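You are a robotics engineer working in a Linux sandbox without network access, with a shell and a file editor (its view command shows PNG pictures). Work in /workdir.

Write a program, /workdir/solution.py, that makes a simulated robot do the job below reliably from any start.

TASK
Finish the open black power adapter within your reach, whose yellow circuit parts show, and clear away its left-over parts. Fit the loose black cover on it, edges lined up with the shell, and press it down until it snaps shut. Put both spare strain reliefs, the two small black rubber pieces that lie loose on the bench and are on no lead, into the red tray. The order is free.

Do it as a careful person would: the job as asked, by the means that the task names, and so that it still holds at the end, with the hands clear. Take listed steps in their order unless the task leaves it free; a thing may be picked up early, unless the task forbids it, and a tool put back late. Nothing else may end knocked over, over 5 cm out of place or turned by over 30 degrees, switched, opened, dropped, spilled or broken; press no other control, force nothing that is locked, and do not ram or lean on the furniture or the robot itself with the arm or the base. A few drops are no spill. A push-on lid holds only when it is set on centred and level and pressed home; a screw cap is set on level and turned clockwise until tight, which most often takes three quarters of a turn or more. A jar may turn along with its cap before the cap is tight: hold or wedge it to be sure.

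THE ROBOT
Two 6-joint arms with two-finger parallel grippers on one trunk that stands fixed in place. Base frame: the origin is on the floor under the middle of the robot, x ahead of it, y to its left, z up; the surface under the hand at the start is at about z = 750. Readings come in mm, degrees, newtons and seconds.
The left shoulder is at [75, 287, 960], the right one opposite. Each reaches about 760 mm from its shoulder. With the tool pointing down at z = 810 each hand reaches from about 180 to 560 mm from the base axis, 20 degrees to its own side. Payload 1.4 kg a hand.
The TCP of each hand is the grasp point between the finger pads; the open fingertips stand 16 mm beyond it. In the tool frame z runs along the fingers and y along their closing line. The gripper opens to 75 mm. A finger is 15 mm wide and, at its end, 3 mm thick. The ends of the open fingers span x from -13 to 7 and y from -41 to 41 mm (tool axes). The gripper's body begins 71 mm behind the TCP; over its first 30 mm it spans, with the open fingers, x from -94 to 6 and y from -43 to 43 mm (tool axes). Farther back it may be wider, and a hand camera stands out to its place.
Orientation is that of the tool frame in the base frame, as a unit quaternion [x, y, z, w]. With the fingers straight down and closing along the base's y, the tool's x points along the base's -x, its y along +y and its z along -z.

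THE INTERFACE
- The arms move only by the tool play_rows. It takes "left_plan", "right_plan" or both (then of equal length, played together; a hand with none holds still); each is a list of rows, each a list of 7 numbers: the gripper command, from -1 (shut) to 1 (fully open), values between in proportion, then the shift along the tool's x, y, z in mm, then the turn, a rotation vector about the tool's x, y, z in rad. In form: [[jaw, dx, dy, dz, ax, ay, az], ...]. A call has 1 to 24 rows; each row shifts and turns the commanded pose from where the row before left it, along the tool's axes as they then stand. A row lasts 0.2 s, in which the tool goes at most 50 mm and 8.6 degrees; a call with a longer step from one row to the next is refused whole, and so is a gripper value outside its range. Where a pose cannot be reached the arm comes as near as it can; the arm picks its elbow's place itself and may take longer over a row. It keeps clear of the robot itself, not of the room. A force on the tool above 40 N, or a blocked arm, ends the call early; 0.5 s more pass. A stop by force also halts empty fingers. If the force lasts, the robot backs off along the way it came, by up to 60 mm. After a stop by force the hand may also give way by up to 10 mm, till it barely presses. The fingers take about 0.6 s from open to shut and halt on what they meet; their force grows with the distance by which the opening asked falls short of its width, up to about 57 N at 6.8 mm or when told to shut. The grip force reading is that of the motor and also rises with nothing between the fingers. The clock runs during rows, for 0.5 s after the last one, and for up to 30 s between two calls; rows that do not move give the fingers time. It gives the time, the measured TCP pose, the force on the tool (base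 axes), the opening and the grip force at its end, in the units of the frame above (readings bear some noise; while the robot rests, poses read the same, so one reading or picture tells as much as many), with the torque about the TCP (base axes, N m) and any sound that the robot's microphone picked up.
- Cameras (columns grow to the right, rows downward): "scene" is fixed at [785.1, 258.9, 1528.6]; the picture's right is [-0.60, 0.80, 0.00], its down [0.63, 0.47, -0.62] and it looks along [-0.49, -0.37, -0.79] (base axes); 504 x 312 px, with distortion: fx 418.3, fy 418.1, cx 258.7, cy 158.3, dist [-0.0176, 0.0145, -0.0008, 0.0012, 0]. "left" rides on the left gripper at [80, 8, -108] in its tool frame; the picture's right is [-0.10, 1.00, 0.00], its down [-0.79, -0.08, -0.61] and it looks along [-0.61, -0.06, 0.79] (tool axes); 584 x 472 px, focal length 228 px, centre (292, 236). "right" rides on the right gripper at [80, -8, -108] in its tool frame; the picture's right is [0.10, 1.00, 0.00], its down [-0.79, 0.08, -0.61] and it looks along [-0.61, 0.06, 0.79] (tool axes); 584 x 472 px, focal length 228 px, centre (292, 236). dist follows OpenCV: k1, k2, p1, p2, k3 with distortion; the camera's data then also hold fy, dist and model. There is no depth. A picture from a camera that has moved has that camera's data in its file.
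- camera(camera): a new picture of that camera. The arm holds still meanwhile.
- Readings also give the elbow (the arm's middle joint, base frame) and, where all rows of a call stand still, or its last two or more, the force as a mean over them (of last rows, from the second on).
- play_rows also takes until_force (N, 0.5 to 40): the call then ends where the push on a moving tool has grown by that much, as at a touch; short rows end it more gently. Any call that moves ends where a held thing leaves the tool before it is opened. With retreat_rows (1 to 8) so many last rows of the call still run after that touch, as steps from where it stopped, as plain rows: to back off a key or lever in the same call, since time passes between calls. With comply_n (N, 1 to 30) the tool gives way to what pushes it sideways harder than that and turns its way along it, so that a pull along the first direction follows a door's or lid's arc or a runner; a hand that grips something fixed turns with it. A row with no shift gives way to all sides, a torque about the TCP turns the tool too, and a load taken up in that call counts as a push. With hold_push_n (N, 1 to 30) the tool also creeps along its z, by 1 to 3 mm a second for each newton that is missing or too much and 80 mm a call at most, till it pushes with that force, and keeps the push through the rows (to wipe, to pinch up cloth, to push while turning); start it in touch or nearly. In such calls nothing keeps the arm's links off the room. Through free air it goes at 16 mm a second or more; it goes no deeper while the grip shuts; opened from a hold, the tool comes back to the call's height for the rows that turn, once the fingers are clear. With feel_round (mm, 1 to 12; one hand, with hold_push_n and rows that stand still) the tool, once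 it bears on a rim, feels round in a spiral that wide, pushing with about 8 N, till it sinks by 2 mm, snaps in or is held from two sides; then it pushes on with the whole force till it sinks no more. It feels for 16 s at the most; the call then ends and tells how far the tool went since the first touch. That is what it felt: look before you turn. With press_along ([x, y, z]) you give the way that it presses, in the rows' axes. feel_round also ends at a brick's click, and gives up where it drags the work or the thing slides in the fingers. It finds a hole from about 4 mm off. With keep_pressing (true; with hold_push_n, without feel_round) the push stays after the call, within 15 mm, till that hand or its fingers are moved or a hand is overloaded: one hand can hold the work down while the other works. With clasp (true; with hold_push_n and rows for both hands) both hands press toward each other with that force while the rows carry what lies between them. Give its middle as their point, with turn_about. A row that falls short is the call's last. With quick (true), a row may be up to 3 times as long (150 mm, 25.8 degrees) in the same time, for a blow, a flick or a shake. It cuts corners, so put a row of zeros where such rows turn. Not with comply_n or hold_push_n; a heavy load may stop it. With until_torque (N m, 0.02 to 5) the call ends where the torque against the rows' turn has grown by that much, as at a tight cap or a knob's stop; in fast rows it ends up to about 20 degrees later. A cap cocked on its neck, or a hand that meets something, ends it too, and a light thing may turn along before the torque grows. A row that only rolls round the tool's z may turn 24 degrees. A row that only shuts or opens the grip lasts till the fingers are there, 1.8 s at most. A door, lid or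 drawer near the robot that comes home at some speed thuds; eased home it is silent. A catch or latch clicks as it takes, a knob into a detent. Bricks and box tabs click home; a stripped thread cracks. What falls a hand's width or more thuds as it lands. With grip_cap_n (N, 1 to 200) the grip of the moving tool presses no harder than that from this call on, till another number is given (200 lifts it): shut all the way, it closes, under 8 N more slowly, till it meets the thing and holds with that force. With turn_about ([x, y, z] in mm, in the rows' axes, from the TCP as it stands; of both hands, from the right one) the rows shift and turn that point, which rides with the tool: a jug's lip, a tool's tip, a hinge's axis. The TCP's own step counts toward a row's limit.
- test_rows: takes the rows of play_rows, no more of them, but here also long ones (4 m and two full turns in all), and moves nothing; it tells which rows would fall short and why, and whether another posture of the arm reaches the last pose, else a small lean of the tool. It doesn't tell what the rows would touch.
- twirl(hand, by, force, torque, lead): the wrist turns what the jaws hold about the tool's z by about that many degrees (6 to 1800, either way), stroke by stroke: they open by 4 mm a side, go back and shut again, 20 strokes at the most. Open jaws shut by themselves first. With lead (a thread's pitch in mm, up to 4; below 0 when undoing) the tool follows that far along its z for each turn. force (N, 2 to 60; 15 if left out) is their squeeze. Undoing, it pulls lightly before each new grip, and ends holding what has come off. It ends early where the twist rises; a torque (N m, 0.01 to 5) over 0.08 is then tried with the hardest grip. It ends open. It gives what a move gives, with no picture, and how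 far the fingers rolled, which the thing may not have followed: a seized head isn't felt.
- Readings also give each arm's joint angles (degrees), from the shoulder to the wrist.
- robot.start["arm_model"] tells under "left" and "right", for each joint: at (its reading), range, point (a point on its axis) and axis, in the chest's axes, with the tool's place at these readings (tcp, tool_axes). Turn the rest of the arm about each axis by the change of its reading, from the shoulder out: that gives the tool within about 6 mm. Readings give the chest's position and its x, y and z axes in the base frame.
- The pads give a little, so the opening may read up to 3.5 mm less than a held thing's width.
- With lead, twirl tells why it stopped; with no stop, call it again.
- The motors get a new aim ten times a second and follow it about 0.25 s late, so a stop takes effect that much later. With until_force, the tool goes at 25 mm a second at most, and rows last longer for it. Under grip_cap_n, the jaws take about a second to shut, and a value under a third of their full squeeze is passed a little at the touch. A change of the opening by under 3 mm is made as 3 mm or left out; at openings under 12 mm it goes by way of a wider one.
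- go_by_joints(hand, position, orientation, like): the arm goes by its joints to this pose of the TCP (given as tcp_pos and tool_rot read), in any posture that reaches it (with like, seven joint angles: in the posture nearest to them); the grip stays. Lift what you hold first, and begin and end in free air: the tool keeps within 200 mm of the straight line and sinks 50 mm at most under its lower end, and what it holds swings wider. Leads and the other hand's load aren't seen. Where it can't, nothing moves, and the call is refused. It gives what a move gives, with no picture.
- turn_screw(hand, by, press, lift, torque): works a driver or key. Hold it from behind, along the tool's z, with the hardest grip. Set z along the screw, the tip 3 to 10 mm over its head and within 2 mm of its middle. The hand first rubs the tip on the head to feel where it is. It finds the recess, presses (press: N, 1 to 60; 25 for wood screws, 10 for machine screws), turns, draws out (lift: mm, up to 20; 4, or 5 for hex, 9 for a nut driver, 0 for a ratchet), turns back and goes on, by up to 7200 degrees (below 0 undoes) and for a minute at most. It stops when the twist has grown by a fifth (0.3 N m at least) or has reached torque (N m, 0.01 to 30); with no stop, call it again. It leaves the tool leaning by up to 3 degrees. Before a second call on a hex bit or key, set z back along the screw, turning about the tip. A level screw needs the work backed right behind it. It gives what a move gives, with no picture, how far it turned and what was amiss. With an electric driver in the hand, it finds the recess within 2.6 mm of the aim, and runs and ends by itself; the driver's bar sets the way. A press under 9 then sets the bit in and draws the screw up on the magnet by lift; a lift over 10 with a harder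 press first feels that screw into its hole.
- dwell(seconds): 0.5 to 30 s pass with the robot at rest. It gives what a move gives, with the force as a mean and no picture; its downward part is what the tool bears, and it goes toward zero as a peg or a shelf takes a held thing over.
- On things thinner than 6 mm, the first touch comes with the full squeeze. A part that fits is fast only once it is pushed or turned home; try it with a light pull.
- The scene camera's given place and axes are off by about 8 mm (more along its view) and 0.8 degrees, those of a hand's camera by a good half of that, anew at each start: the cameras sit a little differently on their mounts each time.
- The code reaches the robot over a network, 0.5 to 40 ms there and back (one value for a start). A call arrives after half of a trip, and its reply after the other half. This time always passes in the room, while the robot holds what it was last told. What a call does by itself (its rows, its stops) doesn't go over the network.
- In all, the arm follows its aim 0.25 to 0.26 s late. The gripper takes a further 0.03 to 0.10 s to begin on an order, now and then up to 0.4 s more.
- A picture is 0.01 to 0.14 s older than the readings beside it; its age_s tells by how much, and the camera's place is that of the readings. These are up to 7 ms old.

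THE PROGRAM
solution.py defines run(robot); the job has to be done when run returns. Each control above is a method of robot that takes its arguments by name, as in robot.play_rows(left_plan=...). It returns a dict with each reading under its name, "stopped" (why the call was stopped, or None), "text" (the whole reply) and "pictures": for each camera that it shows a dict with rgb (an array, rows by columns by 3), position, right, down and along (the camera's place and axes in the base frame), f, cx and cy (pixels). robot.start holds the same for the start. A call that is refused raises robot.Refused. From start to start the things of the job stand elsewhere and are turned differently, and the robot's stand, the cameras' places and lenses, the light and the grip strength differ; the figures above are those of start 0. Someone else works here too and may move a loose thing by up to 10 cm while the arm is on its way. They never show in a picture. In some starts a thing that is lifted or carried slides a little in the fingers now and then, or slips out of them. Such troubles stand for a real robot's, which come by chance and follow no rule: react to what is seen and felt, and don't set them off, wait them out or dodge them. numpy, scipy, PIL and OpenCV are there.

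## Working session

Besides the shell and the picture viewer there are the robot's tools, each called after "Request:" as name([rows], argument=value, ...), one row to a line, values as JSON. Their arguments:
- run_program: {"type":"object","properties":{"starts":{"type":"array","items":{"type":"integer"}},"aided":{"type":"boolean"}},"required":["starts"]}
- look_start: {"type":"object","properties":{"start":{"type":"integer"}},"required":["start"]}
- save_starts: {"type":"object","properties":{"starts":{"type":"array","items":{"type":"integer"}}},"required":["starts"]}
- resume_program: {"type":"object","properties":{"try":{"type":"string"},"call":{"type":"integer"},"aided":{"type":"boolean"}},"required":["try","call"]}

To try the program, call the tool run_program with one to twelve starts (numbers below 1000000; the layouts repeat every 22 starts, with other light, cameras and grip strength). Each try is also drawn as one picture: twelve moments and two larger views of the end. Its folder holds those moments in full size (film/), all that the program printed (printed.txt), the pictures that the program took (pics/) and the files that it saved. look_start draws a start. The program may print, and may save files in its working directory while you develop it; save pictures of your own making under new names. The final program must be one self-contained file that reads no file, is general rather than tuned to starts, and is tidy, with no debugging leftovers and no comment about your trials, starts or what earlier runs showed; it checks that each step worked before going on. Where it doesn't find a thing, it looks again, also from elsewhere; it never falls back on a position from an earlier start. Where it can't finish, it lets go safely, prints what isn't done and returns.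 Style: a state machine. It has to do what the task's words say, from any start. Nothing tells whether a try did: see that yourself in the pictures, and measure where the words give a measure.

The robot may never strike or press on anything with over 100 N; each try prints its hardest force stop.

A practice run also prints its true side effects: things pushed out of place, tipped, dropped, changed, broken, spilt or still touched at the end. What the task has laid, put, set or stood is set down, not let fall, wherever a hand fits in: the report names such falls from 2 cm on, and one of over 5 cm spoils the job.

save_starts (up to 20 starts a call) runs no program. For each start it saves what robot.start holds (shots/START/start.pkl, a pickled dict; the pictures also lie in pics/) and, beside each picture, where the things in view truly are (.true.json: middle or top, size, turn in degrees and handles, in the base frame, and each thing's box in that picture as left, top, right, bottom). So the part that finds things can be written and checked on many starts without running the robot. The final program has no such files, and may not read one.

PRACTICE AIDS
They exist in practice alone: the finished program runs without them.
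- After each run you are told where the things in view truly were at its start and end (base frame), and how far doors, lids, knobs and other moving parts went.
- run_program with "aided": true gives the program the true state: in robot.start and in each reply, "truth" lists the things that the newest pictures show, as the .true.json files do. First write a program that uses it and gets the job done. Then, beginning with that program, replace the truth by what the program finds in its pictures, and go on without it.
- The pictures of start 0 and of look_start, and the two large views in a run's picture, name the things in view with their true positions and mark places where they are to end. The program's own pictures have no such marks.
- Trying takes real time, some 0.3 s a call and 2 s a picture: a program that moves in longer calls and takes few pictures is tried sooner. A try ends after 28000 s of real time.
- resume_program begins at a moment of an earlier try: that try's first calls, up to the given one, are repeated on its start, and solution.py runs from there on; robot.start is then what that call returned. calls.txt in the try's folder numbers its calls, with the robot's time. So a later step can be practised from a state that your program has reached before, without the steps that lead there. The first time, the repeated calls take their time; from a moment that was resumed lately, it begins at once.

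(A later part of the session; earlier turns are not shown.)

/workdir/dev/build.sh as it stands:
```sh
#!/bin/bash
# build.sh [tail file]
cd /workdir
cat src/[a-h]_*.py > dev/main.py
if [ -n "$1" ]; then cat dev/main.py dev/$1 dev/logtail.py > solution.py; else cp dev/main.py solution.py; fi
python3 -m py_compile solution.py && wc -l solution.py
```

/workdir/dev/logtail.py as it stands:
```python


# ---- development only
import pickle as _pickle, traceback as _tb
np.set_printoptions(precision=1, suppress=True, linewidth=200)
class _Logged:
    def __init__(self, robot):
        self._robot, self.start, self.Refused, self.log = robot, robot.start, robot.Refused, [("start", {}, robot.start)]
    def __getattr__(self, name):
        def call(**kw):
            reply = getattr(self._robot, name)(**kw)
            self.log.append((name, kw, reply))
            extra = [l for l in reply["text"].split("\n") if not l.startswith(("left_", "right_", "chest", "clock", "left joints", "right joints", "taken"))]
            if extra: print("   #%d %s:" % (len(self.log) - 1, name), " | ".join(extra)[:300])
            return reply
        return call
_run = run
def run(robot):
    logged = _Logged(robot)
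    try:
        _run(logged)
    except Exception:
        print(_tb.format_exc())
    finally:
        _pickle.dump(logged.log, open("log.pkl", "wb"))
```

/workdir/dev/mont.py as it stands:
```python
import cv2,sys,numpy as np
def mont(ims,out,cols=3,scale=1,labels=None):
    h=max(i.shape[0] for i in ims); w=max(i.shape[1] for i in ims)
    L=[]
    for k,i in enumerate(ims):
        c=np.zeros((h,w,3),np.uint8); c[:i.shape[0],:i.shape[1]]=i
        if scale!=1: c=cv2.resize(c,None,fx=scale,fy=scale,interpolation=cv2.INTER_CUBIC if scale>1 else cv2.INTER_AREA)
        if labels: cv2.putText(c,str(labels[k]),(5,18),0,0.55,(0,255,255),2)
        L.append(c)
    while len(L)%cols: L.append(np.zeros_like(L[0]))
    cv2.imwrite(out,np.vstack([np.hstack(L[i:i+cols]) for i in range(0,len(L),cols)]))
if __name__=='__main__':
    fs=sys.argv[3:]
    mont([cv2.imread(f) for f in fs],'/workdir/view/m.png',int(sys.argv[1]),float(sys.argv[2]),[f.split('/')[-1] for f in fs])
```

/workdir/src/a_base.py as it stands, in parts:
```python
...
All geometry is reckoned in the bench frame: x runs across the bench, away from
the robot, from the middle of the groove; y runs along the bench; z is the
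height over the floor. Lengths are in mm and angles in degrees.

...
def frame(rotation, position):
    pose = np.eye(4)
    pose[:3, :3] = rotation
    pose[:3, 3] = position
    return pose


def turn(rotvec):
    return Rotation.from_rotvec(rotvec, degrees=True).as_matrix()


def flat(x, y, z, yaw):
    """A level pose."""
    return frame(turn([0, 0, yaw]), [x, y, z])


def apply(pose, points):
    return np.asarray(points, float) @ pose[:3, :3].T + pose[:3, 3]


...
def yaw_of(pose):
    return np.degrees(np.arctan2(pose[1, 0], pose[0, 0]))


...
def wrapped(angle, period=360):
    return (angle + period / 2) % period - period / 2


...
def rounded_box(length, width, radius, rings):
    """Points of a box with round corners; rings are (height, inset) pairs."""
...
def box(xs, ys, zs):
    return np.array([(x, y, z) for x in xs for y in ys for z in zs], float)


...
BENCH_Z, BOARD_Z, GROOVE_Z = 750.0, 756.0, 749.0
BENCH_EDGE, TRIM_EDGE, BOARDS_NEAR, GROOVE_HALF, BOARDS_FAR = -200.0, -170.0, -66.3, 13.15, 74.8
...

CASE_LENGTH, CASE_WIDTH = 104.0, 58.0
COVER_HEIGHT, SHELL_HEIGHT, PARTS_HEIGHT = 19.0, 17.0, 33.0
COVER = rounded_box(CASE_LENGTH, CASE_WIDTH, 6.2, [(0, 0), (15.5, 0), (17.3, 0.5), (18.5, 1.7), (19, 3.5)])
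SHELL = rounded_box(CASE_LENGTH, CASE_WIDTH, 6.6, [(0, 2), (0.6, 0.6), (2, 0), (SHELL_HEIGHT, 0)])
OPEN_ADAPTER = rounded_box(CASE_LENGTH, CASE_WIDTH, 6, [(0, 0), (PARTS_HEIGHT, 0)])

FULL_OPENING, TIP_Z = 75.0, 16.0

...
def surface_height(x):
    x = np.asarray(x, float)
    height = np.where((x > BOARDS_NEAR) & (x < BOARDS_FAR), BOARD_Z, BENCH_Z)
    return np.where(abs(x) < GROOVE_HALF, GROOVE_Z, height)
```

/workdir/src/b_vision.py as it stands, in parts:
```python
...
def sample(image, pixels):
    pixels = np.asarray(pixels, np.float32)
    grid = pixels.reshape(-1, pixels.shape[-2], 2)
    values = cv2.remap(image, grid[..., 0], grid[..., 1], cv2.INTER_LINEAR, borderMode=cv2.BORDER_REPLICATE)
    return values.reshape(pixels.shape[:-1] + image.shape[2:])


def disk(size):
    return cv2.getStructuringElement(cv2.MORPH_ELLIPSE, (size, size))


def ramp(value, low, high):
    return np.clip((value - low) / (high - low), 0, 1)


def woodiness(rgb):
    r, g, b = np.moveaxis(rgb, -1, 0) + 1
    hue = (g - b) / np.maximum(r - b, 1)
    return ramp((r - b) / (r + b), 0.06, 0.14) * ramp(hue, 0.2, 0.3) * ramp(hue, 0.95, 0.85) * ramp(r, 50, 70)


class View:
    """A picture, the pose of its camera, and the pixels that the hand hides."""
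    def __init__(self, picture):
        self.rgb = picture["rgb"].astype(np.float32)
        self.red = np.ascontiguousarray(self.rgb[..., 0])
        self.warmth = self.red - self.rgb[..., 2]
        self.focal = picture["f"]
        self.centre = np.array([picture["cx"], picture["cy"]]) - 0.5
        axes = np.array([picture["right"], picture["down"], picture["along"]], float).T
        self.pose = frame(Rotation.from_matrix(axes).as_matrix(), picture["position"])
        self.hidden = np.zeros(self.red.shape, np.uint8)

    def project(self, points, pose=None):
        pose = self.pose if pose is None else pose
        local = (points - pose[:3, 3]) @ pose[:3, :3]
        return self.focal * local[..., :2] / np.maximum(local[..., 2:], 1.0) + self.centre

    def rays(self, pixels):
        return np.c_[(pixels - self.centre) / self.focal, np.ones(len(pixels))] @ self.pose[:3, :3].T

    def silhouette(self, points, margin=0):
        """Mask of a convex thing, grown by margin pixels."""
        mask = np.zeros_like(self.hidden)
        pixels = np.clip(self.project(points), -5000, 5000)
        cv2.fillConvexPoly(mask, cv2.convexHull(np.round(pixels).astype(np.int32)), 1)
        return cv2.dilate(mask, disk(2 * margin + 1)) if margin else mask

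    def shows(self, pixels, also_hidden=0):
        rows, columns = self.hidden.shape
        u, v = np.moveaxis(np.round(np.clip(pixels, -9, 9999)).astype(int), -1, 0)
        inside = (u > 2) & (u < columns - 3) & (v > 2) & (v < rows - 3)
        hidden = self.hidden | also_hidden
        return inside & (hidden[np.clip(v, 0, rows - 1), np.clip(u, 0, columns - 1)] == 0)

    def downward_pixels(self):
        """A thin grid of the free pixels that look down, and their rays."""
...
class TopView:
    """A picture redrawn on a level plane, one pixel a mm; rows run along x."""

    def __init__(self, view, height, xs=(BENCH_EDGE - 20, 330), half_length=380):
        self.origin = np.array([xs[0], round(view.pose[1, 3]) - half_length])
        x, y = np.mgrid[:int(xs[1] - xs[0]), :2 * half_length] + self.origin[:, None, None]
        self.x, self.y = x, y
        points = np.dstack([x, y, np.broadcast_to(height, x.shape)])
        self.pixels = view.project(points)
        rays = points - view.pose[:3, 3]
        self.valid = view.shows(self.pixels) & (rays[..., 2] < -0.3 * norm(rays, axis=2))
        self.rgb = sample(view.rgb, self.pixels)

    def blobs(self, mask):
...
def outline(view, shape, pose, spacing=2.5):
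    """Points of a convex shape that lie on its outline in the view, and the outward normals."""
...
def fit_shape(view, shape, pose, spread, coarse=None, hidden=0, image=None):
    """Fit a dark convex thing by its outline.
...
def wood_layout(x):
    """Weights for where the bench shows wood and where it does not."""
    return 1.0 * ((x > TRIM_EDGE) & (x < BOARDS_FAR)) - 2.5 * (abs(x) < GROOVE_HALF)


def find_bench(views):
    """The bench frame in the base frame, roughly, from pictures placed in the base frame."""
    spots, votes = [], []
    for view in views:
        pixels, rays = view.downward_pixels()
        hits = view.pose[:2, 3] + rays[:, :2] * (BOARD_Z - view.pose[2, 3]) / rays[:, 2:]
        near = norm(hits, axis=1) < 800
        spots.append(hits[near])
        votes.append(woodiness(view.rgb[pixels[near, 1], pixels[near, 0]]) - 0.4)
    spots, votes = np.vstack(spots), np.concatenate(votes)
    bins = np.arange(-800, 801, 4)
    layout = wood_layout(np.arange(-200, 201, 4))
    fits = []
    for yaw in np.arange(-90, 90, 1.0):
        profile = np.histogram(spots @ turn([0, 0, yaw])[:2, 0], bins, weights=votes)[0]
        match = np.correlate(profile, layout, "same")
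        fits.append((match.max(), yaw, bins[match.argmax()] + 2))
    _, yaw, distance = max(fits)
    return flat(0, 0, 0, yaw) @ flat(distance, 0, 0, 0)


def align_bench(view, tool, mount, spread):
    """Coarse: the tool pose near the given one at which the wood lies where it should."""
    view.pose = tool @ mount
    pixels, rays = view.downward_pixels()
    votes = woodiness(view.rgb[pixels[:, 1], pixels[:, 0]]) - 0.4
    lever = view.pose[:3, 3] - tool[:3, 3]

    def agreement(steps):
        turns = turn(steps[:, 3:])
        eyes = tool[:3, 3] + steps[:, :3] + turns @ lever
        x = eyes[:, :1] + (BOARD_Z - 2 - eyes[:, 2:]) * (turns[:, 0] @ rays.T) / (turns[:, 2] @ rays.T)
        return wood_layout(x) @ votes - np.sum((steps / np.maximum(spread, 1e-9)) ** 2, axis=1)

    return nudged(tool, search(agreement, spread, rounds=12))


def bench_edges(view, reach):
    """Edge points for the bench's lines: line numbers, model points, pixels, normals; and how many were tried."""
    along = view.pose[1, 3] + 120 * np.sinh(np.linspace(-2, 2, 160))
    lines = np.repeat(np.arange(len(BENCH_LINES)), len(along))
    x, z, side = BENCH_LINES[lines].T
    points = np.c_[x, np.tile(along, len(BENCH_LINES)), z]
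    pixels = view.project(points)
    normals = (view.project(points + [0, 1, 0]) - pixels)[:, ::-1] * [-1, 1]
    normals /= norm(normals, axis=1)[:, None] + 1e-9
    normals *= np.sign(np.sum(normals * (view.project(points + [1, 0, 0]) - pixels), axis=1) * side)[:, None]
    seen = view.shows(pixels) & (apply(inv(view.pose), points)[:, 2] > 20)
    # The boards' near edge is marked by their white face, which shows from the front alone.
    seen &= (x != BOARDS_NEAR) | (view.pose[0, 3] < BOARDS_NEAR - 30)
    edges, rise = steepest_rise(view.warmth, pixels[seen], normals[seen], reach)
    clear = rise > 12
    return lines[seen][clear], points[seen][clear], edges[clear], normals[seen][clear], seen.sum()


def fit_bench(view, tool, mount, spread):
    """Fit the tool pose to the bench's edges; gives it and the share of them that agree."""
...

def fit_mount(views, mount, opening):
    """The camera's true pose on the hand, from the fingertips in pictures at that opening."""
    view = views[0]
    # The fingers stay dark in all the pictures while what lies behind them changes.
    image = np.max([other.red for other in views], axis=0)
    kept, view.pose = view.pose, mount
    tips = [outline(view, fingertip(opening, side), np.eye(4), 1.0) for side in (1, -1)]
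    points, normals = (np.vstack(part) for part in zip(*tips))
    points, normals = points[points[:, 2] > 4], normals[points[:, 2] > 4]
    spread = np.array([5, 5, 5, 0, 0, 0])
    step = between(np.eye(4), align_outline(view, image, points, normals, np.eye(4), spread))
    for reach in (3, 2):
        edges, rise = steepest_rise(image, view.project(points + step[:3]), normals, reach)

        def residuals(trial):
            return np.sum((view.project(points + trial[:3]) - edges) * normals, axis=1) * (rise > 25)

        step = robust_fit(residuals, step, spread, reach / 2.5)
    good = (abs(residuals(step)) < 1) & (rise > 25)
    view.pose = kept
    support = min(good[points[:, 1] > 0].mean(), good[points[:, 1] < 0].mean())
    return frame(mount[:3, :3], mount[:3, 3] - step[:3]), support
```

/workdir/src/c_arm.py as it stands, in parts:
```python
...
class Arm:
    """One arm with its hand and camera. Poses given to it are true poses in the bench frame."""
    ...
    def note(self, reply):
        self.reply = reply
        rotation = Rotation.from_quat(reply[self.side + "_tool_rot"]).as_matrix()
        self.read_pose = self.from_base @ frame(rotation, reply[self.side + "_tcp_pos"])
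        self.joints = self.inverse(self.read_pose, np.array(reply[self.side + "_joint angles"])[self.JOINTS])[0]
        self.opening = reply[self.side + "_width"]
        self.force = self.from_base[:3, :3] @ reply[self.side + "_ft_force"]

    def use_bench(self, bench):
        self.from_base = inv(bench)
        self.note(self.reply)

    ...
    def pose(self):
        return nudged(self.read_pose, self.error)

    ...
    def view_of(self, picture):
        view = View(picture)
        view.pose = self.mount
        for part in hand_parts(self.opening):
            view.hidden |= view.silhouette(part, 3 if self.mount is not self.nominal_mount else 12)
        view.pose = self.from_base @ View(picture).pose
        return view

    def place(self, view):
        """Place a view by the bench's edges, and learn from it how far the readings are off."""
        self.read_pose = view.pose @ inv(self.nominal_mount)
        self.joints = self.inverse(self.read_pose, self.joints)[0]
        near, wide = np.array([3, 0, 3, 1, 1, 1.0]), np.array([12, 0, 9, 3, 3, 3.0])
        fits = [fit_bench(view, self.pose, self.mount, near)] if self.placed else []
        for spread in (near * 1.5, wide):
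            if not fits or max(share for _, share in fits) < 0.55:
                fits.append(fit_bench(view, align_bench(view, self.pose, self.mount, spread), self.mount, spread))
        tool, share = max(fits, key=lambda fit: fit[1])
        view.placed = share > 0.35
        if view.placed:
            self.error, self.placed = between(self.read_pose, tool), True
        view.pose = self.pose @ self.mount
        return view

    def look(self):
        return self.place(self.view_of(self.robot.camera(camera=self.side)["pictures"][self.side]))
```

View /workdir/view/m.png

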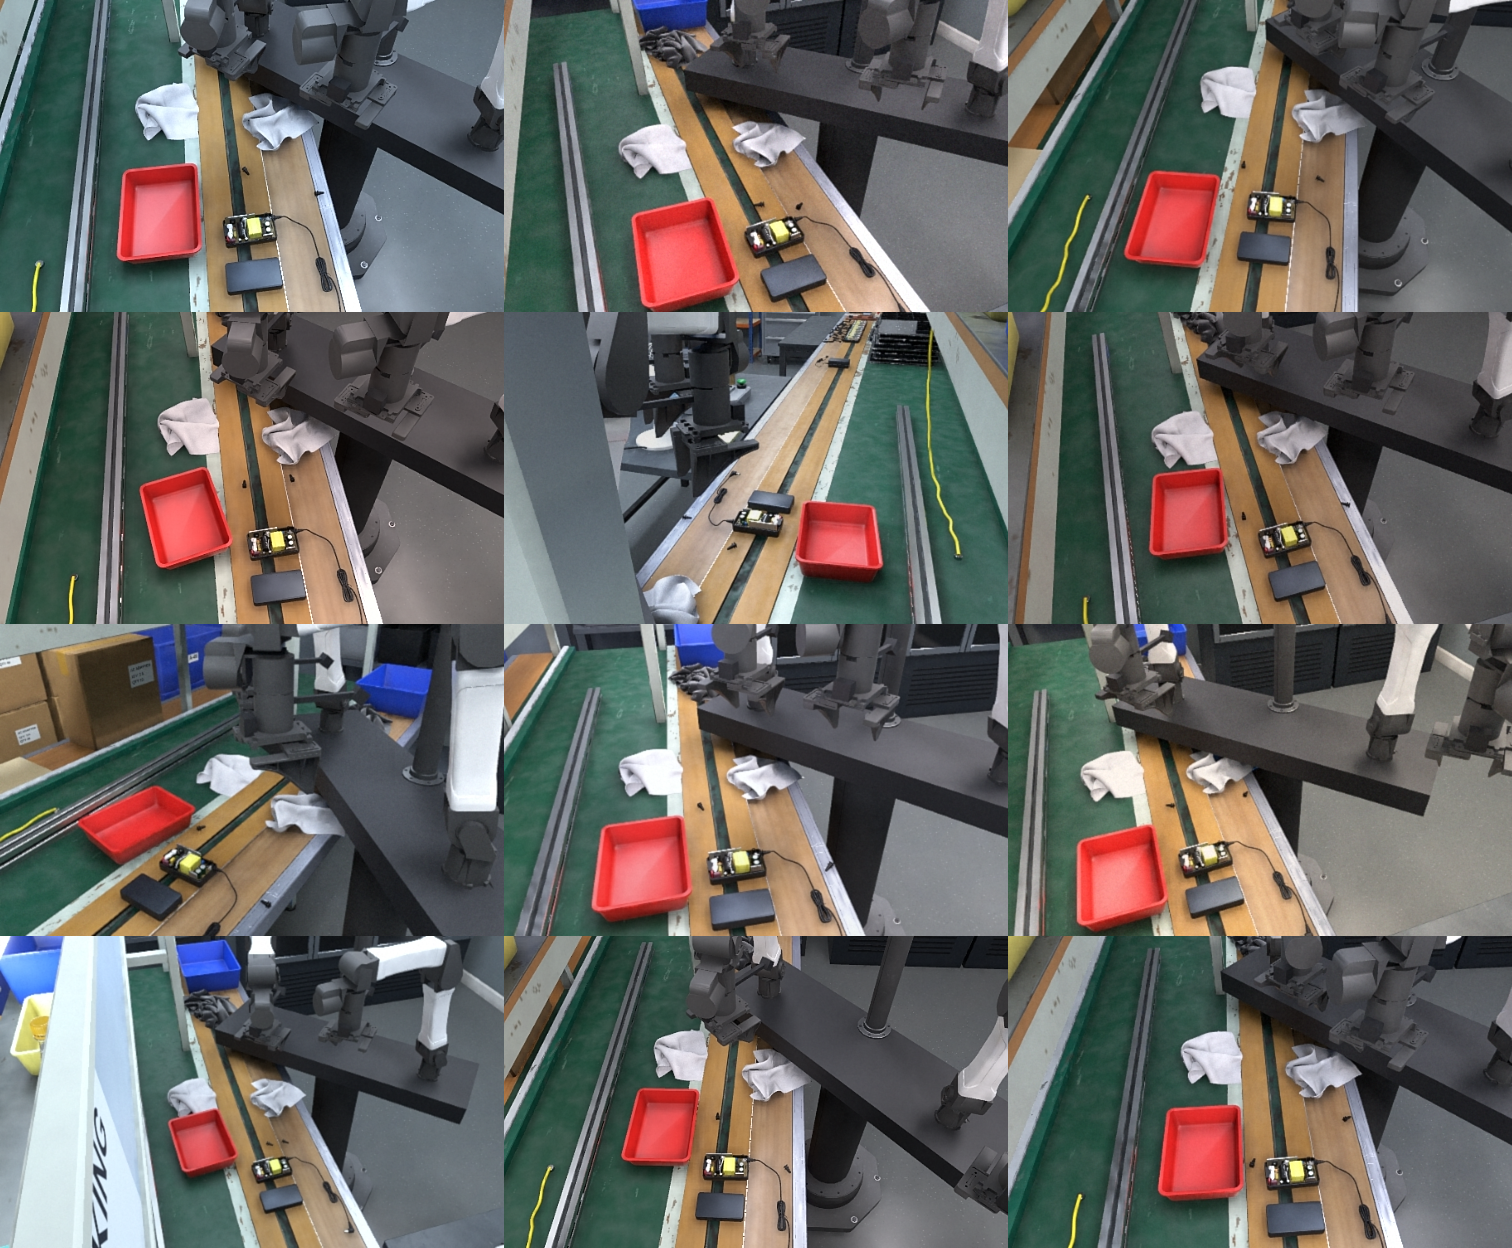

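```bash
cd /workdir && python3 - <<'EOF'
import re
s=open('src/b_vision.py').read()
s=s.replace('''        self.hidden = np.zeros(self.red.shape, np.uint8)

    def project''','''        self.hidden = np.zeros(self.red.shape, np.uint8)
        self.gain = np.ones(3, np.float32)
        self.placed = False

    @property
    def middle(self):
        """The y along the bench about which the camera sees it."""
        eye, axis = self.pose[:3, 3], self.pose[:3, 2]
        return eye[1] + axis[1] * (eye[2] - BOARD_Z) / max(-axis[2], 0.5)

    def balance(self):
        """Find the gains that give the boards their usual colour."""
        spots = box((-55, -40, -25, 25, 45, 65), self.middle + np.arange(-300, 300, 10), [BOARD_Z])
        pixels = self.project(spots)
        colours = sample(self.rgb, pixels)[self.shows(pixels)]
        colours = colours[woodiness(colours) > 0.5]
        if len(colours) > 20:
            self.gain = np.float32(BOARD_COLOUR / np.median(colours, axis=0))

    def project''')
s=s.replace("round(view.pose[1, 3]) - half_length","round(view.middle) - half_length")
s=s.replace("self.rgb = sample(view.rgb, self.pixels)\n","self.rgb = sample(view.rgb, self.pixels) * view.gain\n")
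s=s.replace("along = view.pose[1, 3] + 120","along = view.middle + 120")
a=s.index('def find_bench'); b=s.index('def align_bench')
s=s[:a]+'''def bench_match(view, yaw):
    """How well the wood in a view fits a bench turned by yaw, and that bench's distance."""
    pixels, rays = view.downward_pixels()
    spots = view.pose[:2, 3] + rays[:, :2] * (BOARD_Z - view.pose[2, 3]) / rays[:, 2:]
    votes = (woodiness(view.rgb[pixels[:, 1], pixels[:, 0]]) - 0.4) * (norm(spots, axis=1) < 800)
    bins = np.arange(-800, 801, 4)
    profile = np.histogram(spots @ turn([0, 0, yaw])[:2, 0], bins, weights=votes)[0]
    match = np.correlate(profile, wood_layout(np.arange(-200, 201, 4)), "same")
    return match.max(), bins[match.argmax()] + 2


def find_bench(scene, hand_views):
    """The bench frame in the base frame, roughly, from pictures placed in the base frame."""
    yaw = max(np.arange(-90, 90, 1.0), key=lambda angle: bench_match(scene, angle)[0])
    distance = np.median([bench_match(view, yaw)[1] for view in [scene] + hand_views])
    return flat(0, 0, 0, yaw) @ flat(distance, 0, 0, 0)


'''+s[b:]
s=s.replace('''def fit_mount(''','''def scene_view(picture, bench):
    """A picture of the fixed camera, placed by the bench's edges."""
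    view = View(picture)
    lens = np.array([[picture["f"], 0, view.centre[0]], [0, picture["fy"], view.centre[1]], [0, 0, 1]])
    view = View({**picture, "rgb": cv2.undistort(picture["rgb"], lens, np.asarray(picture["dist"], float))})
    spread, fixed = np.array([14, 0, 4, 0.5, 0.5, 0.8]), np.eye(4)
    view.pose = fit_bench(view, align_bench(view, inv(bench) @ view.pose, fixed, spread), fixed, spread)[0]
    view.balance()
    return view


def fit_mount(''')
open('src/b_vision.py','w').write(s)
s=open('src/a_base.py').read()
s=s.replace("CASE_LENGTH, CASE_WIDTH =","BOARD_COLOUR = np.array([190.0, 143, 82])\n\nCASE_LENGTH, CASE_WIDTH =")
s=s.replace("FULL_OPENING, TIP_Z","TRAY_RIM_Z, TRAY_FLOOR_Z = 800.0, 752.5\nTRAY = rounded_box(200, 150, 12, [(0, 12), (47, 4), (47, 0), (50, 0)])\n\nFULL_OPENING, TIP_Z")
open('src/a_base.py','w').write(s)
s=open('src/c_arm.py').read()
s=s.replace('''        view.pose = self.pose @ self.mount
        return view
''','''        view.pose = self.pose @ self.mount
        view.balance()
        return view
''')
open('src/c_arm.py','w').write(s)
EOF
cat > src/d_things.py <<'EOF'
# -------------------------------------------------------------- the things

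def yellow(rgb):
    r, g, b = np.moveaxis(rgb, -1, 0)
    return (g > 0.88 * r) & (g < 1.2 * r) & (g - b > 0.25 * g) & (g > 110)


def black(rgb):
    r, g, b = np.moveaxis(rgb, -1, 0)
    return (r < 135) & (r - b < 0.15 * r + 8) & (g - (r + b) / 2 < 10)


def redness(rgb):
    r, g, b = np.moveaxis(rgb, -1, 0)
    return 255 * ramp((r - np.maximum(1.3 * g, b)) / (r + 20), 0.15, 0.35)


def opened(mask, size):
    return cv2.morphologyEx(mask.astype(np.uint8), cv2.MORPH_OPEN, disk(size)) > 0


def closed(mask, size):
    return cv2.morphologyEx(mask.astype(np.uint8), cv2.MORPH_CLOSE, disk(size)) > 0


def long_axis(blob):
    """The middle of a blob's least rectangle, the yaw of its long side, and its sides."""
    middle, sides, angle = cv2.minAreaRect(blob.astype(np.float32))
    return np.array(middle), wrapped(angle + 90 * (sides[1] > sides[0]), 180), sorted(sides, reverse=True)


def footprint(pose, points, margin=0.0):
    """Which of the points (x, y) lie on a case at that pose."""
    local = abs((points - pose[:2, 3]) @ pose[:2, :2])
    return (local[..., 0] < CASE_LENGTH / 2 + margin) & (local[..., 1] < CASE_WIDTH / 2 + margin)


def within_reach(spot, bench):
    return norm(apply(bench, [*spot[:2], 0])[:2]) < 780


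def shell_clutter(view, shell):
    """Pixels at which the circuit parts and the lead break the shell's outline."""
    parts = box((-46, 48), (-26, 26), (SHELL_HEIGHT, PARTS_HEIGHT))
    lead = box((-CASE_LENGTH / 2 - 22, -CASE_LENGTH / 2), LEAD_EXIT + np.array([-7, 7]), (8, 24))
    return view.silhouette(apply(shell, parts), 2) | view.silhouette(apply(shell, lead), 2)


def fit_shell(view, shell, spread, coarse=None, hidden=0):
    """Fit the open shell; spread and coarse are given as x, y, yaw."""
    def level(steps):
        return None if steps is None else [steps[0], steps[1], 0, 0, 0, steps[2]]

    shell, _ = fit_shape(view, SHELL, shell, level(spread), level(coarse), hidden | shell_clutter(view, shell))
    return fit_shape(view, SHELL, shell, level(spread), None, hidden | shell_clutter(view, shell))


def find_shell(view, bench):
    """The open adapter's pose, found by its yellow transformer, or None."""
    tops, rims = TopView(view, BOARD_Z + 30), TopView(view, BOARD_Z + 12)
    case = cv2.GaussianBlur(np.float32(woodiness(rims.rgb) < 0.5) * (rims.rgb[..., 0] < 120), (0, 0), 2)
    band = rounded_box(CASE_LENGTH, CASE_WIDTH, 6, [(0, 3)])[:, :2]
    band = np.vstack([band * share + np.roll(band, 1, axis=0) * (1 - share) for share in np.linspace(0, 1, 9)])
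    found = []
    for blob in tops.blobs(opened(closed(yellow(tops.rgb), 3), 11)):
        if not 450 < len(blob) < 2200 or not within_reach(blob.mean(axis=0), bench):
            continue
        poses = [flat(*blob.mean(axis=0), BOARD_Z, yaw) @ flat(-TRANSFORMER[0], -TRANSFORMER[1], 0, 0)
                 for yaw in range(-88, 90, 4)]

        def fit(pose):
            inside, outside = ((band * scale @ pose[:2, :2].T + pose[:2, 3] - rims.origin)[:, ::-1]
                               for scale in (1, [1.25, 1.45]))
            return np.mean(sample(case, inside) - sample(case, outside))

        found.append(fit_shell(view, max(poses, key=fit), [5, 5, 3], [4, 4, 3]))
    return max(found, key=lambda fit: fit[1]) if found else (None, 0.0)


def find_cases(view, bench, shape, shell=None):
    """Smooth black boxes of the adapter's size that lie flat on the bench: poses and supports, the best first."""
    top = TopView(view, BOARD_Z + shape[:, 2].max() - 4, xs=(BENCH_EDGE, 220))
    mask = black(top.rgb)
    if shell is not None:
        mask &= sample(view.silhouette(apply(shell, OPEN_ADAPTER)), top.pixels) == 0
    found = []
    for blob in top.blobs(opened(closed(mask, 3), 37)):
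        middle, yaw, _ = long_axis(blob)
        if 2500 < len(blob) < 14000 and within_reach(middle, bench):
            ground = surface_height(middle[0] + np.linspace(-30, 30, 7)).max()
            found.append(fit_shape(view, shape, flat(*middle, ground, yaw), [5, 5, 1, 1, 1, 3], [7, 7, 0, 0, 0, 5]))
    return sorted(found, key=lambda fit: -fit[1])


def find_tray(view, bench):
    """The red tray's pose and its support."""
    top = TopView(view, TRAY_RIM_Z, xs=(BENCH_EDGE, 420))
    blobs = [blob for blob in top.blobs(closed(redness(top.rgb) > 128, 15))
             if len(blob) > 12000 and within_reach(blob.mean(axis=0), bench)]
    if not blobs:
        return None, 0.0
    middle, yaw, _ = long_axis(blobs[0])
    image = np.float32(255 - redness(view.rgb * view.gain))
    fits = [fit_shape(view, TRAY, flat(*middle, BENCH_Z, yaw + quarter), [9, 9, 3, 0, 0, 5], [14, 14, 0, 0, 0, 7],
                      image=image) for quarter in (0, 90)]
    return max(fits, key=lambda fit: fit[1])


EOF
sed -i 's/^TRAY_RIM_Z, TRAY_FLOOR_Z/TRANSFORMER, LEAD_EXIT = (-8.0, 2.0), -17.0      # in the shell, whose x points away from the lead\n\nTRAY_RIM_Z, TRAY_FLOOR_Z/' src/a_base.py
cat > dev/off.py <<'EOF'
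from main import *
import pickle,json,time,sys
from mont import mont
np.set_printoptions(precision=1,suppress=True,linewidth=200)
class R: pass
def true_bench(T):
    B=flat(0,0,0,-45); ad=[t['centre'] for t in T if t['name']=='closed power adapter'][0]
    return B@flat(apply(inv(B),ad)[0]+16.2,0,0,0)
def tpose(T,name,B):
    return [np.r_[apply(inv(B),t['centre']),wrapped(t['yaw']+90+45,360),t['tilt']] for t in T if t['name']==name]
def start_views(s):
    r=R(); r.start=pickle.load(open(f'../shots/{s}/start.pkl','rb'))
    arms=[Arm(r,h) for h in ('left','right')]
    T=[t for c in ('scene','left','right') for t in json.load(open(f'../shots/{s}/pics/000_{c}.true.json'))['things']]
    T=list({(t['name'],tuple(t['centre'])):t for t in T}.values())
    B=find_bench(View(r.start['pictures']['scene']),[a.view_of(r.start['pictures'][a.side]) for a in arms])
    for a in arms: a.use_bench(B)
    return B,T,[a.place(a.view_of(r.start['pictures'][a.side])) for a in arms]+[scene_view(r.start['pictures']['scene'],B)]
def old_views(run):
    L=pickle.load(open(f'../runs/{run}/log.pkl','rb')); r=R(); r.start=L[0][2]
    arms={h:Arm(r,h) for h in ('left','right')}; T=r.start['truth']
    B=true_bench(T)
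    for a in arms.values(): a.use_bench(B)
    out=[]
    for t,k,rep in L:
        if t=='shot':
            a=arms[k[0]]; a.note(rep); v=a.place(a.view_of(rep['pictures'][k[0]])); v.tag=k; v.error=a.error; out.append(v)
    return B,T,out
def bgr(x): return np.clip(x,0,255).astype(np.uint8)[:,:,::-1].copy()
def draw(im,v,shape,pose,col=(255,0,255),sc=1,hidden=0):
    p,_=outline(v,shape,pose); px=v.project(apply(pose,p))
    for q in px[v.shows(px,hidden)]: cv2.circle(im,tuple(np.round((q+.5)*sc-.5).astype(int)),0,col,-1)
EOF
cat > dev/t4.py <<'EOF'
from off import *
print([np.round(apply(inv(flat(*tpose(T,'closed power adapter',B)[0][:3],2)),tpose(T,'strain relief',B)[0][:3]),1) for B,T,_ in [start_views(0)]])
for s in range(0,40):
    t0=time.time(); B,T,V=start_views(s); TB=true_bench(T); out=[s,V[0].placed,V[1].placed]
    for v in (V[0],V[2]):
        sh,su=find_shell(v,B); cs=find_cases(v,B,COVER,sh); tr,ts=find_tray(v,B)
        def d(p,name):
            if p is None: return 'None'
            t=tpose(T,name,TB)[0]; return np.r_[p[:2,3]-t[:2],wrapped(yaw_of(p)-t[3]+(90 if 'tray' in name else 0),180)].round().astype(int)
        out+=['|',d(sh,'closed power adapter'),'%.1f'%su,d(cs[0][0] if cs else None,'adapter cover'),['%.1f'%c[1] for c in cs]]
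    print(*out,d(tr,'red reject tray'),'%.1f'%ts)
EOF
dev/build.sh && cd dev && time python3 t4.py
```

```text
730 solution.py
[array([-57.6, -18.1,   1. ])]
0 True True | [ 1 -2 -1] 0.8 [ 0 -3  1] ['0.9', '0.1'] | [ 0 -6  0] 0.8 [25 19 86] ['0.4'] [ 4 -5  0] 0.5
1 True True | None 0.0 [ 1 -6 -2] ['0.9'] | [-1 -4  0] 0.8 [ 0 -4  0] ['0.8'] [ 4 -5  0] 0.6
2 True True | [ 1  2 -7] 0.8 [1 4 1] ['0.9', '0.0'] | [ 0 -9  1] 0.8 [ 0 -8  0] ['0.8'] [ 4 -4  0] 0.5
3 True True | [ 1 -6 -6] 0.8 [ 0 -3  2] ['0.9', '0.1'] | [  0 -19   0] 0.8 [  1 -19   0] ['0.9'] [ -3 -18   1] 0.7
4 True True | None 0.0 [-1  0  2] ['0.7', '0.6', '0.1'] | [ -6   2 -28] 0.3 [-1 11 -3] ['0.8', '0.3'] [ 3 12  1] 0.7
5 True True | [ 1 -8 -4] 0.9 [ 0 -8  2] ['0.8', '0.0'] | [ 0 -1  0] 0.8 [0 0 0] ['0.9'] [-4  3  0] 0.5
6 True True | [ -1 -12  -5] 0.0 [  0 -10   0] ['0.8', '0.0'] | [  1 -10   0] 0.8 None [] [ 4 -8  0] 0.8
7 True True | None 0.0 [ 0 -7  4] ['0.7', '0.1'] | [ 0 -2  0] 0.8 [ 0 -1  0] ['0.8'] [3 1 0] 0.6
8 True True | [  4 -12  -1] 0.9 [ 1 -9  0] ['0.9'] | None 0.0 [ 0 17  0] ['0.9'] [ 3 17  0] 0.6
9 True True | [  2 -11  -4] 1.0 [  0 -11   1] ['0.9'] | [0 9 1] 0.9 None [] [ 3 11 -1] 0.7
10 True True | [  2 -30  -2] 0.8 [  0 -28  -1] ['0.9'] | [ 0 -9  0] 0.8 [-1 -8  0] ['0.8'] [  4 -10   0] 0.6
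11 True True | [ 2  0 -6] 0.8 [1 2 0] ['0.9'] | [ 0 20  0] 0.8 [ 1 21  0] ['0.8'] [-4 22  0] 0.5
12 True True | None 0.0 [  0 -11   2] ['0.8', '0.3'] | None 0.0 [23 10 90] ['0.4'] [  2 -11   0] 0.5
13 True True | [3 7 0] 0.9 [0 4 1] ['0.9', '0.0'] | [1 7 0] 0.8 None [] [3 9 1] 0.6
14 True True | None 0.0 [ 0 -7  2] ['0.9', '0.1'] | [-2  3 -1] 0.9 [-1  4  0] ['0.8', '0.3'] [-6  1 -1] 0.5
15 True True | [-20  25  83] 0.8 None [] | [ 0 -7  0] 0.8 [ 0 -7  0] ['0.8'] [-5 -6  1] 0.5
16 True True | [ 0  6 -4] 0.7 [0 7 1] ['0.9'] | [1 9 0] 0.8 [ 1 10  0] ['0.9'] [ 4 17  0] 0.6
17 True True | [-4  2 18] 0.0 [-1  0  0] ['0.7'] | [-2  4  0] 0.8 [-1  4 -1] ['0.8'] [-6  3  0] 0.5
18 True True | None 0.0 [1 4 1] ['0.9'] | [ 1 -5  0] 0.8 None [] [ 5 -3 -1] 0.6
19 True True | [2 9 0] 0.8 [1 9 0] ['0.9'] | [-1 -1 -1] 0.9 None [] [-4 -3  0] 0.6
20 True True | [ 0 -7 -4] 0.9 [ 0 -7  2] ['0.8'] | [2 3 0] 0.8 None [] [4 3 0] 0.9
21 True True | [  1 -11  -4] 0.9 [ -1 -11   2] ['0.8'] | [-1  0 -1] 0.8 None [] [-3 -4 -1] 0.6
22 True True | [  0 -11  -8] 0.9 [ 2 -9  1] ['0.9', '0.0'] | [ 0 12  0] 0.8 [ 1 12  1] ['0.9'] [ 5 15  0] 0.7
23 True True | [ 3 -3 -1] 1.0 [ 0 -5  2] ['0.9', '0.3'] | [ 0 -4  0] 0.9 None [] [ 2 -5  0] 0.8
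24 True True | None 0.0 [0 3 1] ['0.9'] | [ -1 -12   0] 0.9 [ -1 -12   0] ['0.8', '0.3'] [ 3 -7  0] 0.7
25 True True | None 0.0 [ -1 -14   2] ['0.8', '0.7'] | [ 1 10  0] 0.8 None [] [ 1 13  1] 0.6
26 True True | None 0.0 [ 0 -7  0] ['0.9', '0.2'] | [ 1 -2  0] 0.8 None [] [ 3 -1  0] 0.8
27 True True | None 0.0 [-1 -7  0] ['0.8'] | None 0.0 None [] [3 5 1] 0.7
28 True True | None 0.0 [ 1 -9  2] ['0.7'] | [ 0 -4  0] 0.8 None [] [ 3 -2  0] 0.8
29 True True | None 0.0 [0 6 1] ['0.9', '0.0'] | [0 1 0] 0.8 [0 2 0] ['0.9'] [3 2 1] 0.7
30 True True | [-1  7 -2] 0.8 [0 6 1] ['0.9'] | [-1  9  1] 0.0 [-1  7  1] ['0.9'] [-6  6  0] 0.6
31 True True | [ 3 -8 -2] 0.8 [ 0 -9  2] ['0.9'] | [0 0 0] 0.8 [0 1 0] ['0.8'] [1 2 1] 0.4
32 True True | [ 0  3 -3] 0.9 [-1  2  2] ['0.9', '0.0'] | [ 0 -9 -1] 0.8 [-1 -7  0] ['0.9'] [ 5 -8  1] 0.5
33 True True | [ 0 -2 -8] 0.6 [1 0 1] ['0.9'] | [0 4 0] 0.8 [2 4 0] ['0.9'] [4 6 0] 0.6
34 True True | None 0.0 [ -1 -13   1] ['0.9'] | [ 0 -5 -1] 0.8 None [] [ 3 -3  0] 0.9
35 True True | [ 1 12 -4] 1.0 [ 0 12  2] ['0.9'] | [ 0 18  0] 0.8 [ 0 19  1] ['0.9'] [ 4 19  0] 0.7
36 True True | None 0.0 [ -1 -12   3] ['0.8', '0.0'] | [  1 -18   0] 0.9 [ -1 -17   0] ['0.9'] [  6 -20  -1] 0.6
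37 True True | [-20 -26  88] 0.8 None [] | [-10  -6 -90] 0.0 None [] [ 6 13 -1] 0.6
38 True True | None 0.0 [1 1 2] ['0.8'] | None 0.0 [ 0 -7  0] ['0.8'] [ 0 -7  1] 0.6
39 True True | [ 1 -3 -9] 0.0 [ 0 -1  3] ['0.8'] | [-1  4  0] 0.8 None [] [ 2  7 -1] 0.7
real	1m14.725s
user	1m33.362s
sys	0m12.586s
```

```bash
cd /workdir/dev && cat > t5.py <<'EOF'
from off import *
ims=[];lab=[]
for s,k in [(1,0),(4,0),(7,0),(12,0),(14,0),(15,0),(18,0),(24,0),(27,0),(37,0),(38,0),(17,0),(0,2),(4,2),(6,2),(8,2),(9,2),(12,2),(13,2),(18,2),(23,2),(27,2),(37,2),(38,2)]:
    B,T,V=start_views(s); v=V[k]; ad=tpose(T,'closed power adapter',true_bench(T))[0]
    tv=TopView(v,780); c=(ad[:2]-tv.origin).astype(int)
    im=tv.rgb*np.where(tv.valid,1,.5)[...,None]
    sl=np.s_[c[0]-75:c[0]+75,max(0,c[1]-60):c[1]+150]
    ims.append(bgr(im[sl])); lab.append((s,k))
    print(s,k,v.gain,np.median(tv.rgb[c[0]-14:c[0]-2,c[1]-10:c[1]+10].reshape(-1,3),0),np.percentile(tv.rgb[c[0]-25:c[0]+25,c[1]+85:c[1]+105].reshape(-1,3),[10,90],axis=0).ravel())
mont(ims,'../view/m.png',6,1.25,lab)
EOF
python3 t5.py
```

```text
1 0 [0.9 0.8 0.8] [50.6 48.2 47.1] [46.3 50.4 57.1 50.7 54.5 61.2]
4 0 [1.  1.  0.9] [54.8 52.  50.6] [39.5 43.3 49.9 53.3 57.4 64.3]
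7 0 [0.7 0.6 0.6] [190.6 164.7 148.3] [55.1 50.6 55.6 61.9 57.4 63. ]
12 0 [0.9 0.9 0.8] [223.6 223.7 171.9] [54.1 56.6 60.6 67.4 70.1 75.8]
14 0 [1.  0.9 0.9] [100.3  96.4  52.6] [41.5 45.2 52.4 51.  55.4 63.2]
15 0 [1.1 1.1 1.1] [268.4 265.5 145.7] [47.7 52.9 59.7 62.4 67.5 75.2]
18 0 [1.3 1.2 1.2] [51.6 49.7 47.9] [40.2 45.2 52.5 57.4 63.  71. ]
24 0 [1.1 1.  1. ] [54.5 52.5 49.7] [46.2 50.6 58.7 56.9 61.6 69.8]
27 0 [1. 1. 1.] [52.6 50.4 48.8] [39.9 44.9 51.3 47.4 51.9 58.9]
37 0 [1.1 1.1 1. ] [249.6 253.5 139.1] [70.4 71.6 70.3 71.9 72.7 72.2]
38 0 [0.9 0.9 0.9] [229.9 227.9 159.6] [41.4 45.4 53.2 56.1 60.2 68.4]
17 0 [1.1 1.  0.9] [260.4 255.1 152.2] [45.3 49.4 54.9 55.1 59.  65. ]
0 2 [1.2 1.1 0.9] [307.2 280.8 170.5] [119.3 128.8 132.9 135.4 144.6 146.5]
4 2 [0.9 0.8 0.6] [148.3 132.5  85.9] [111.  109.6  95.6 130.6 127.3 110.2]Traceback (most recent call last):
  File "/workdir/dev/t5.py", line 9, in <module>
    print(s,k,v.gain,np.median(tv.rgb[c[0]-14:c[0]-2,c[1]-10:c[1]+10].reshape(-1,3),0),np.percentile(tv.rgb[c[0]-25:c[0]+25,c[1]+85:c[1]+105].reshape(-1,3),[10,90],axis=0).ravel())
                                                                                       ~~~~~~~~~~~~~^^^^^^^^^^^^^^^^^^^^^^^^^^^^^^^^^^^^^^^^^^^^^^^^^^^^^^^^^^^^^^^^^^^^^^^
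    return _quantile_unchecked(
        a, q, axis, out, overwrite_input, method, keepdims, weights)
    return _ureduce(a,
                    func=_quantile_ureduce_func,
    ...<5 lines>...
                    overwrite_input=overwrite_input,
                    method=method)
    r = func(a, **kwargs)
    result = _quantile(arr,
                       quantiles=q,
    ...<2 lines>...
                       out=out,
                       weights=wgt)
    slices_having_nans = np.isnan(arr[-1, ...])
                                  ~~~^^^^^^^^^
IndexError: index -1 is out of bounds for axis 0 with size 0
```

View /workdir/view/m.png

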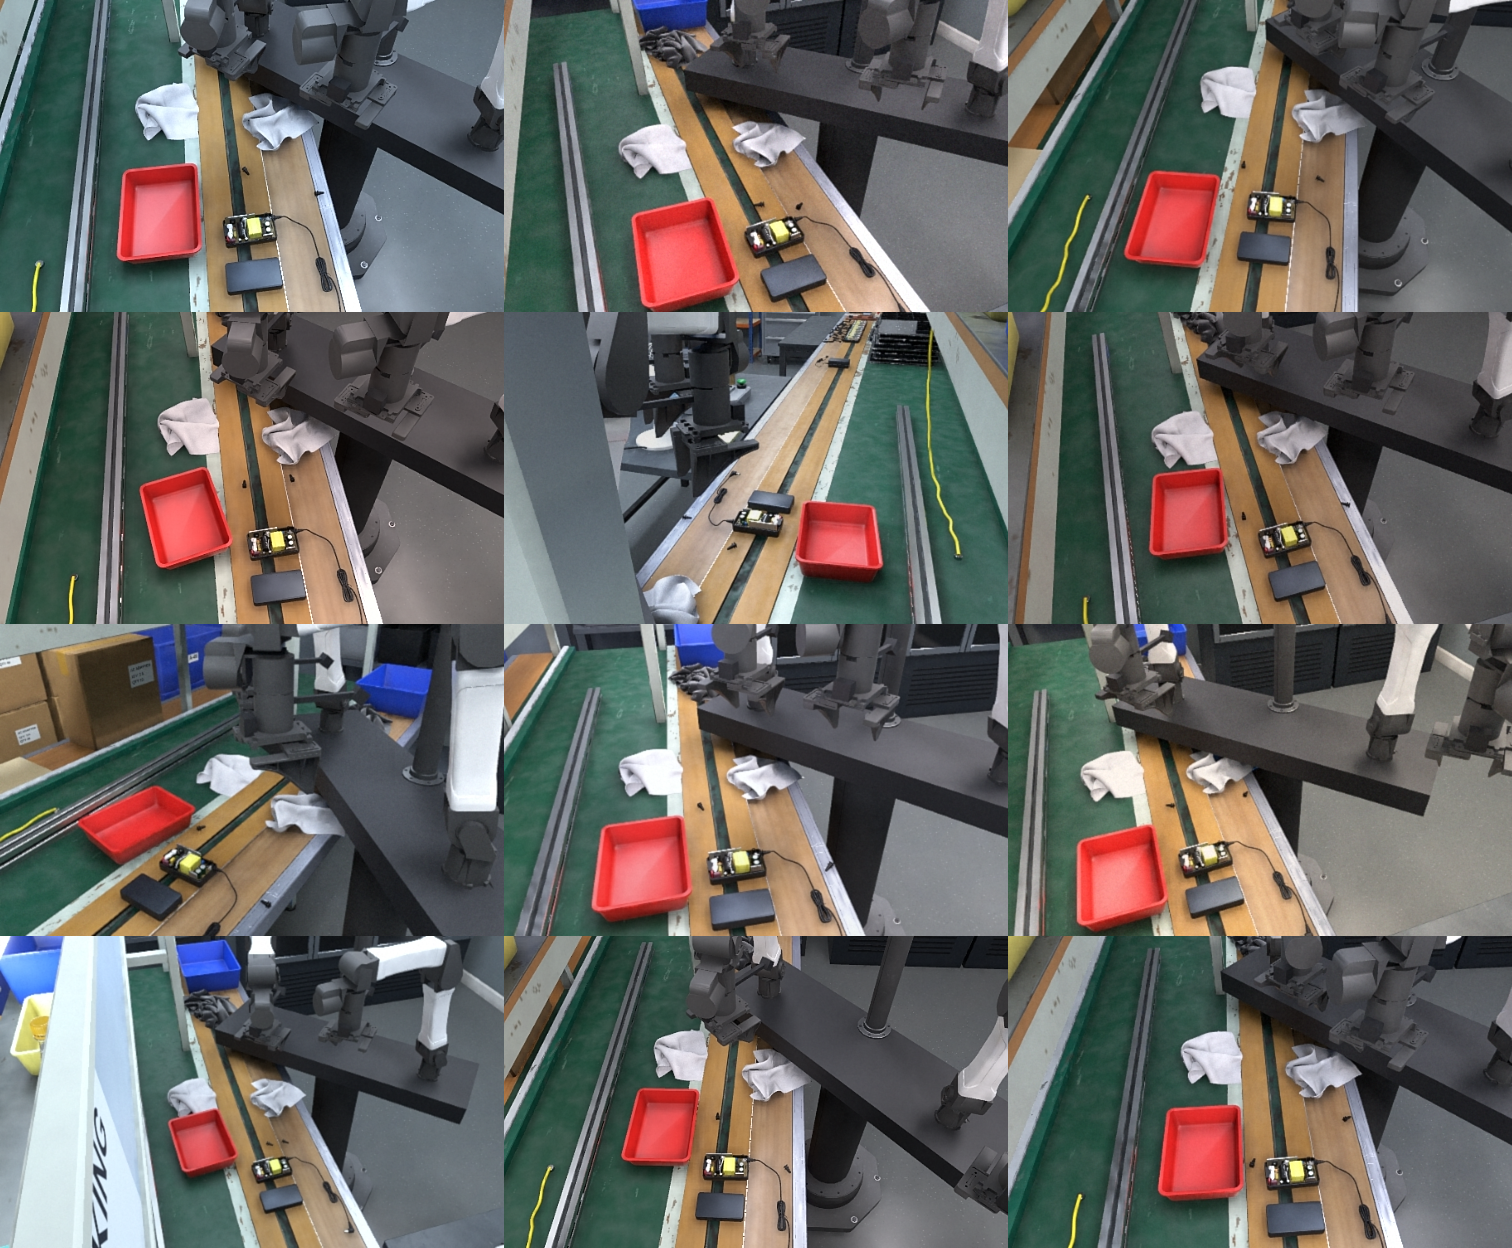

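```bash
cd /workdir && python3 - <<'EOF'
s=open('src/b_vision.py').read()
s=s.replace('''        return eye[1] + axis[1] * (eye[2] - BOARD_Z) / max(-axis[2], 0.5)
''','''        return np.clip(eye[1] + axis[1] * (eye[2] - BOARD_Z) / max(-axis[2], 0.5), -150, 150)
''')
s=s.replace('''    def __init__(self, view, height, xs=(BENCH_EDGE - 20, 330), half_length=380):
        self.origin = np.array([xs[0], round(view.middle) - half_length])
        x, y = np.mgrid[:int(xs[1] - xs[0]), :2 * half_length] + self.origin[:, None, None]
        self.x, self.y = x, y
        points = np.dstack([x, y, np.broadcast_to(height, x.shape)])
''','''    def __init__(self, view, height, xs=(-220, 220), ys=(-400, 330)):
        self.origin = np.array([xs[0], ys[0]])
        self.x, self.y = np.mgrid[xs[0]:xs[1], ys[0]:ys[1]]
        points = np.dstack([self.x, self.y, np.broadcast_to(height, self.x.shape)])
''')
s=s.replace("np.arange(-90, 90, 1.0), key","np.arange(-70, 70, 1.0), key")
s=s.replace("return flat(0, 0, 0, yaw) @ flat(distance, 0, 0, 0)","return flat(distance / np.cos(np.radians(yaw)), 0, 0, yaw)")
open('src/b_vision.py','w').write(s)
s=open('src/d_things.py').read()
s=s.replace(", xs=(BENCH_EDGE, 220))",")").replace("xs=(BENCH_EDGE, 420)","xs=(-220, 400)")
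open('src/d_things.py','w').write(s)
s=open('src/a_base.py').read()
s=s.replace('''y runs along the bench; z is the
height over the floor.''','''y runs along the bench, from straight
ahead of the robot; z is the height over the floor.''')
open('src/a_base.py','w').write(s)
s=open('dev/off.py').read()
s=s.replace("    return B@flat(apply(inv(B),ad)[0]+16.2,0,0,0)","    return flat((apply(inv(B),ad)[0]+16.2)*2**.5,0,0,-45)")
open('dev/off.py','w').write(s)
EOF
dev/build.sh && cd dev && sed -i '/^    print(s,k/d' t5.py && python3 t5.py
```

```text
729 solution.py
```

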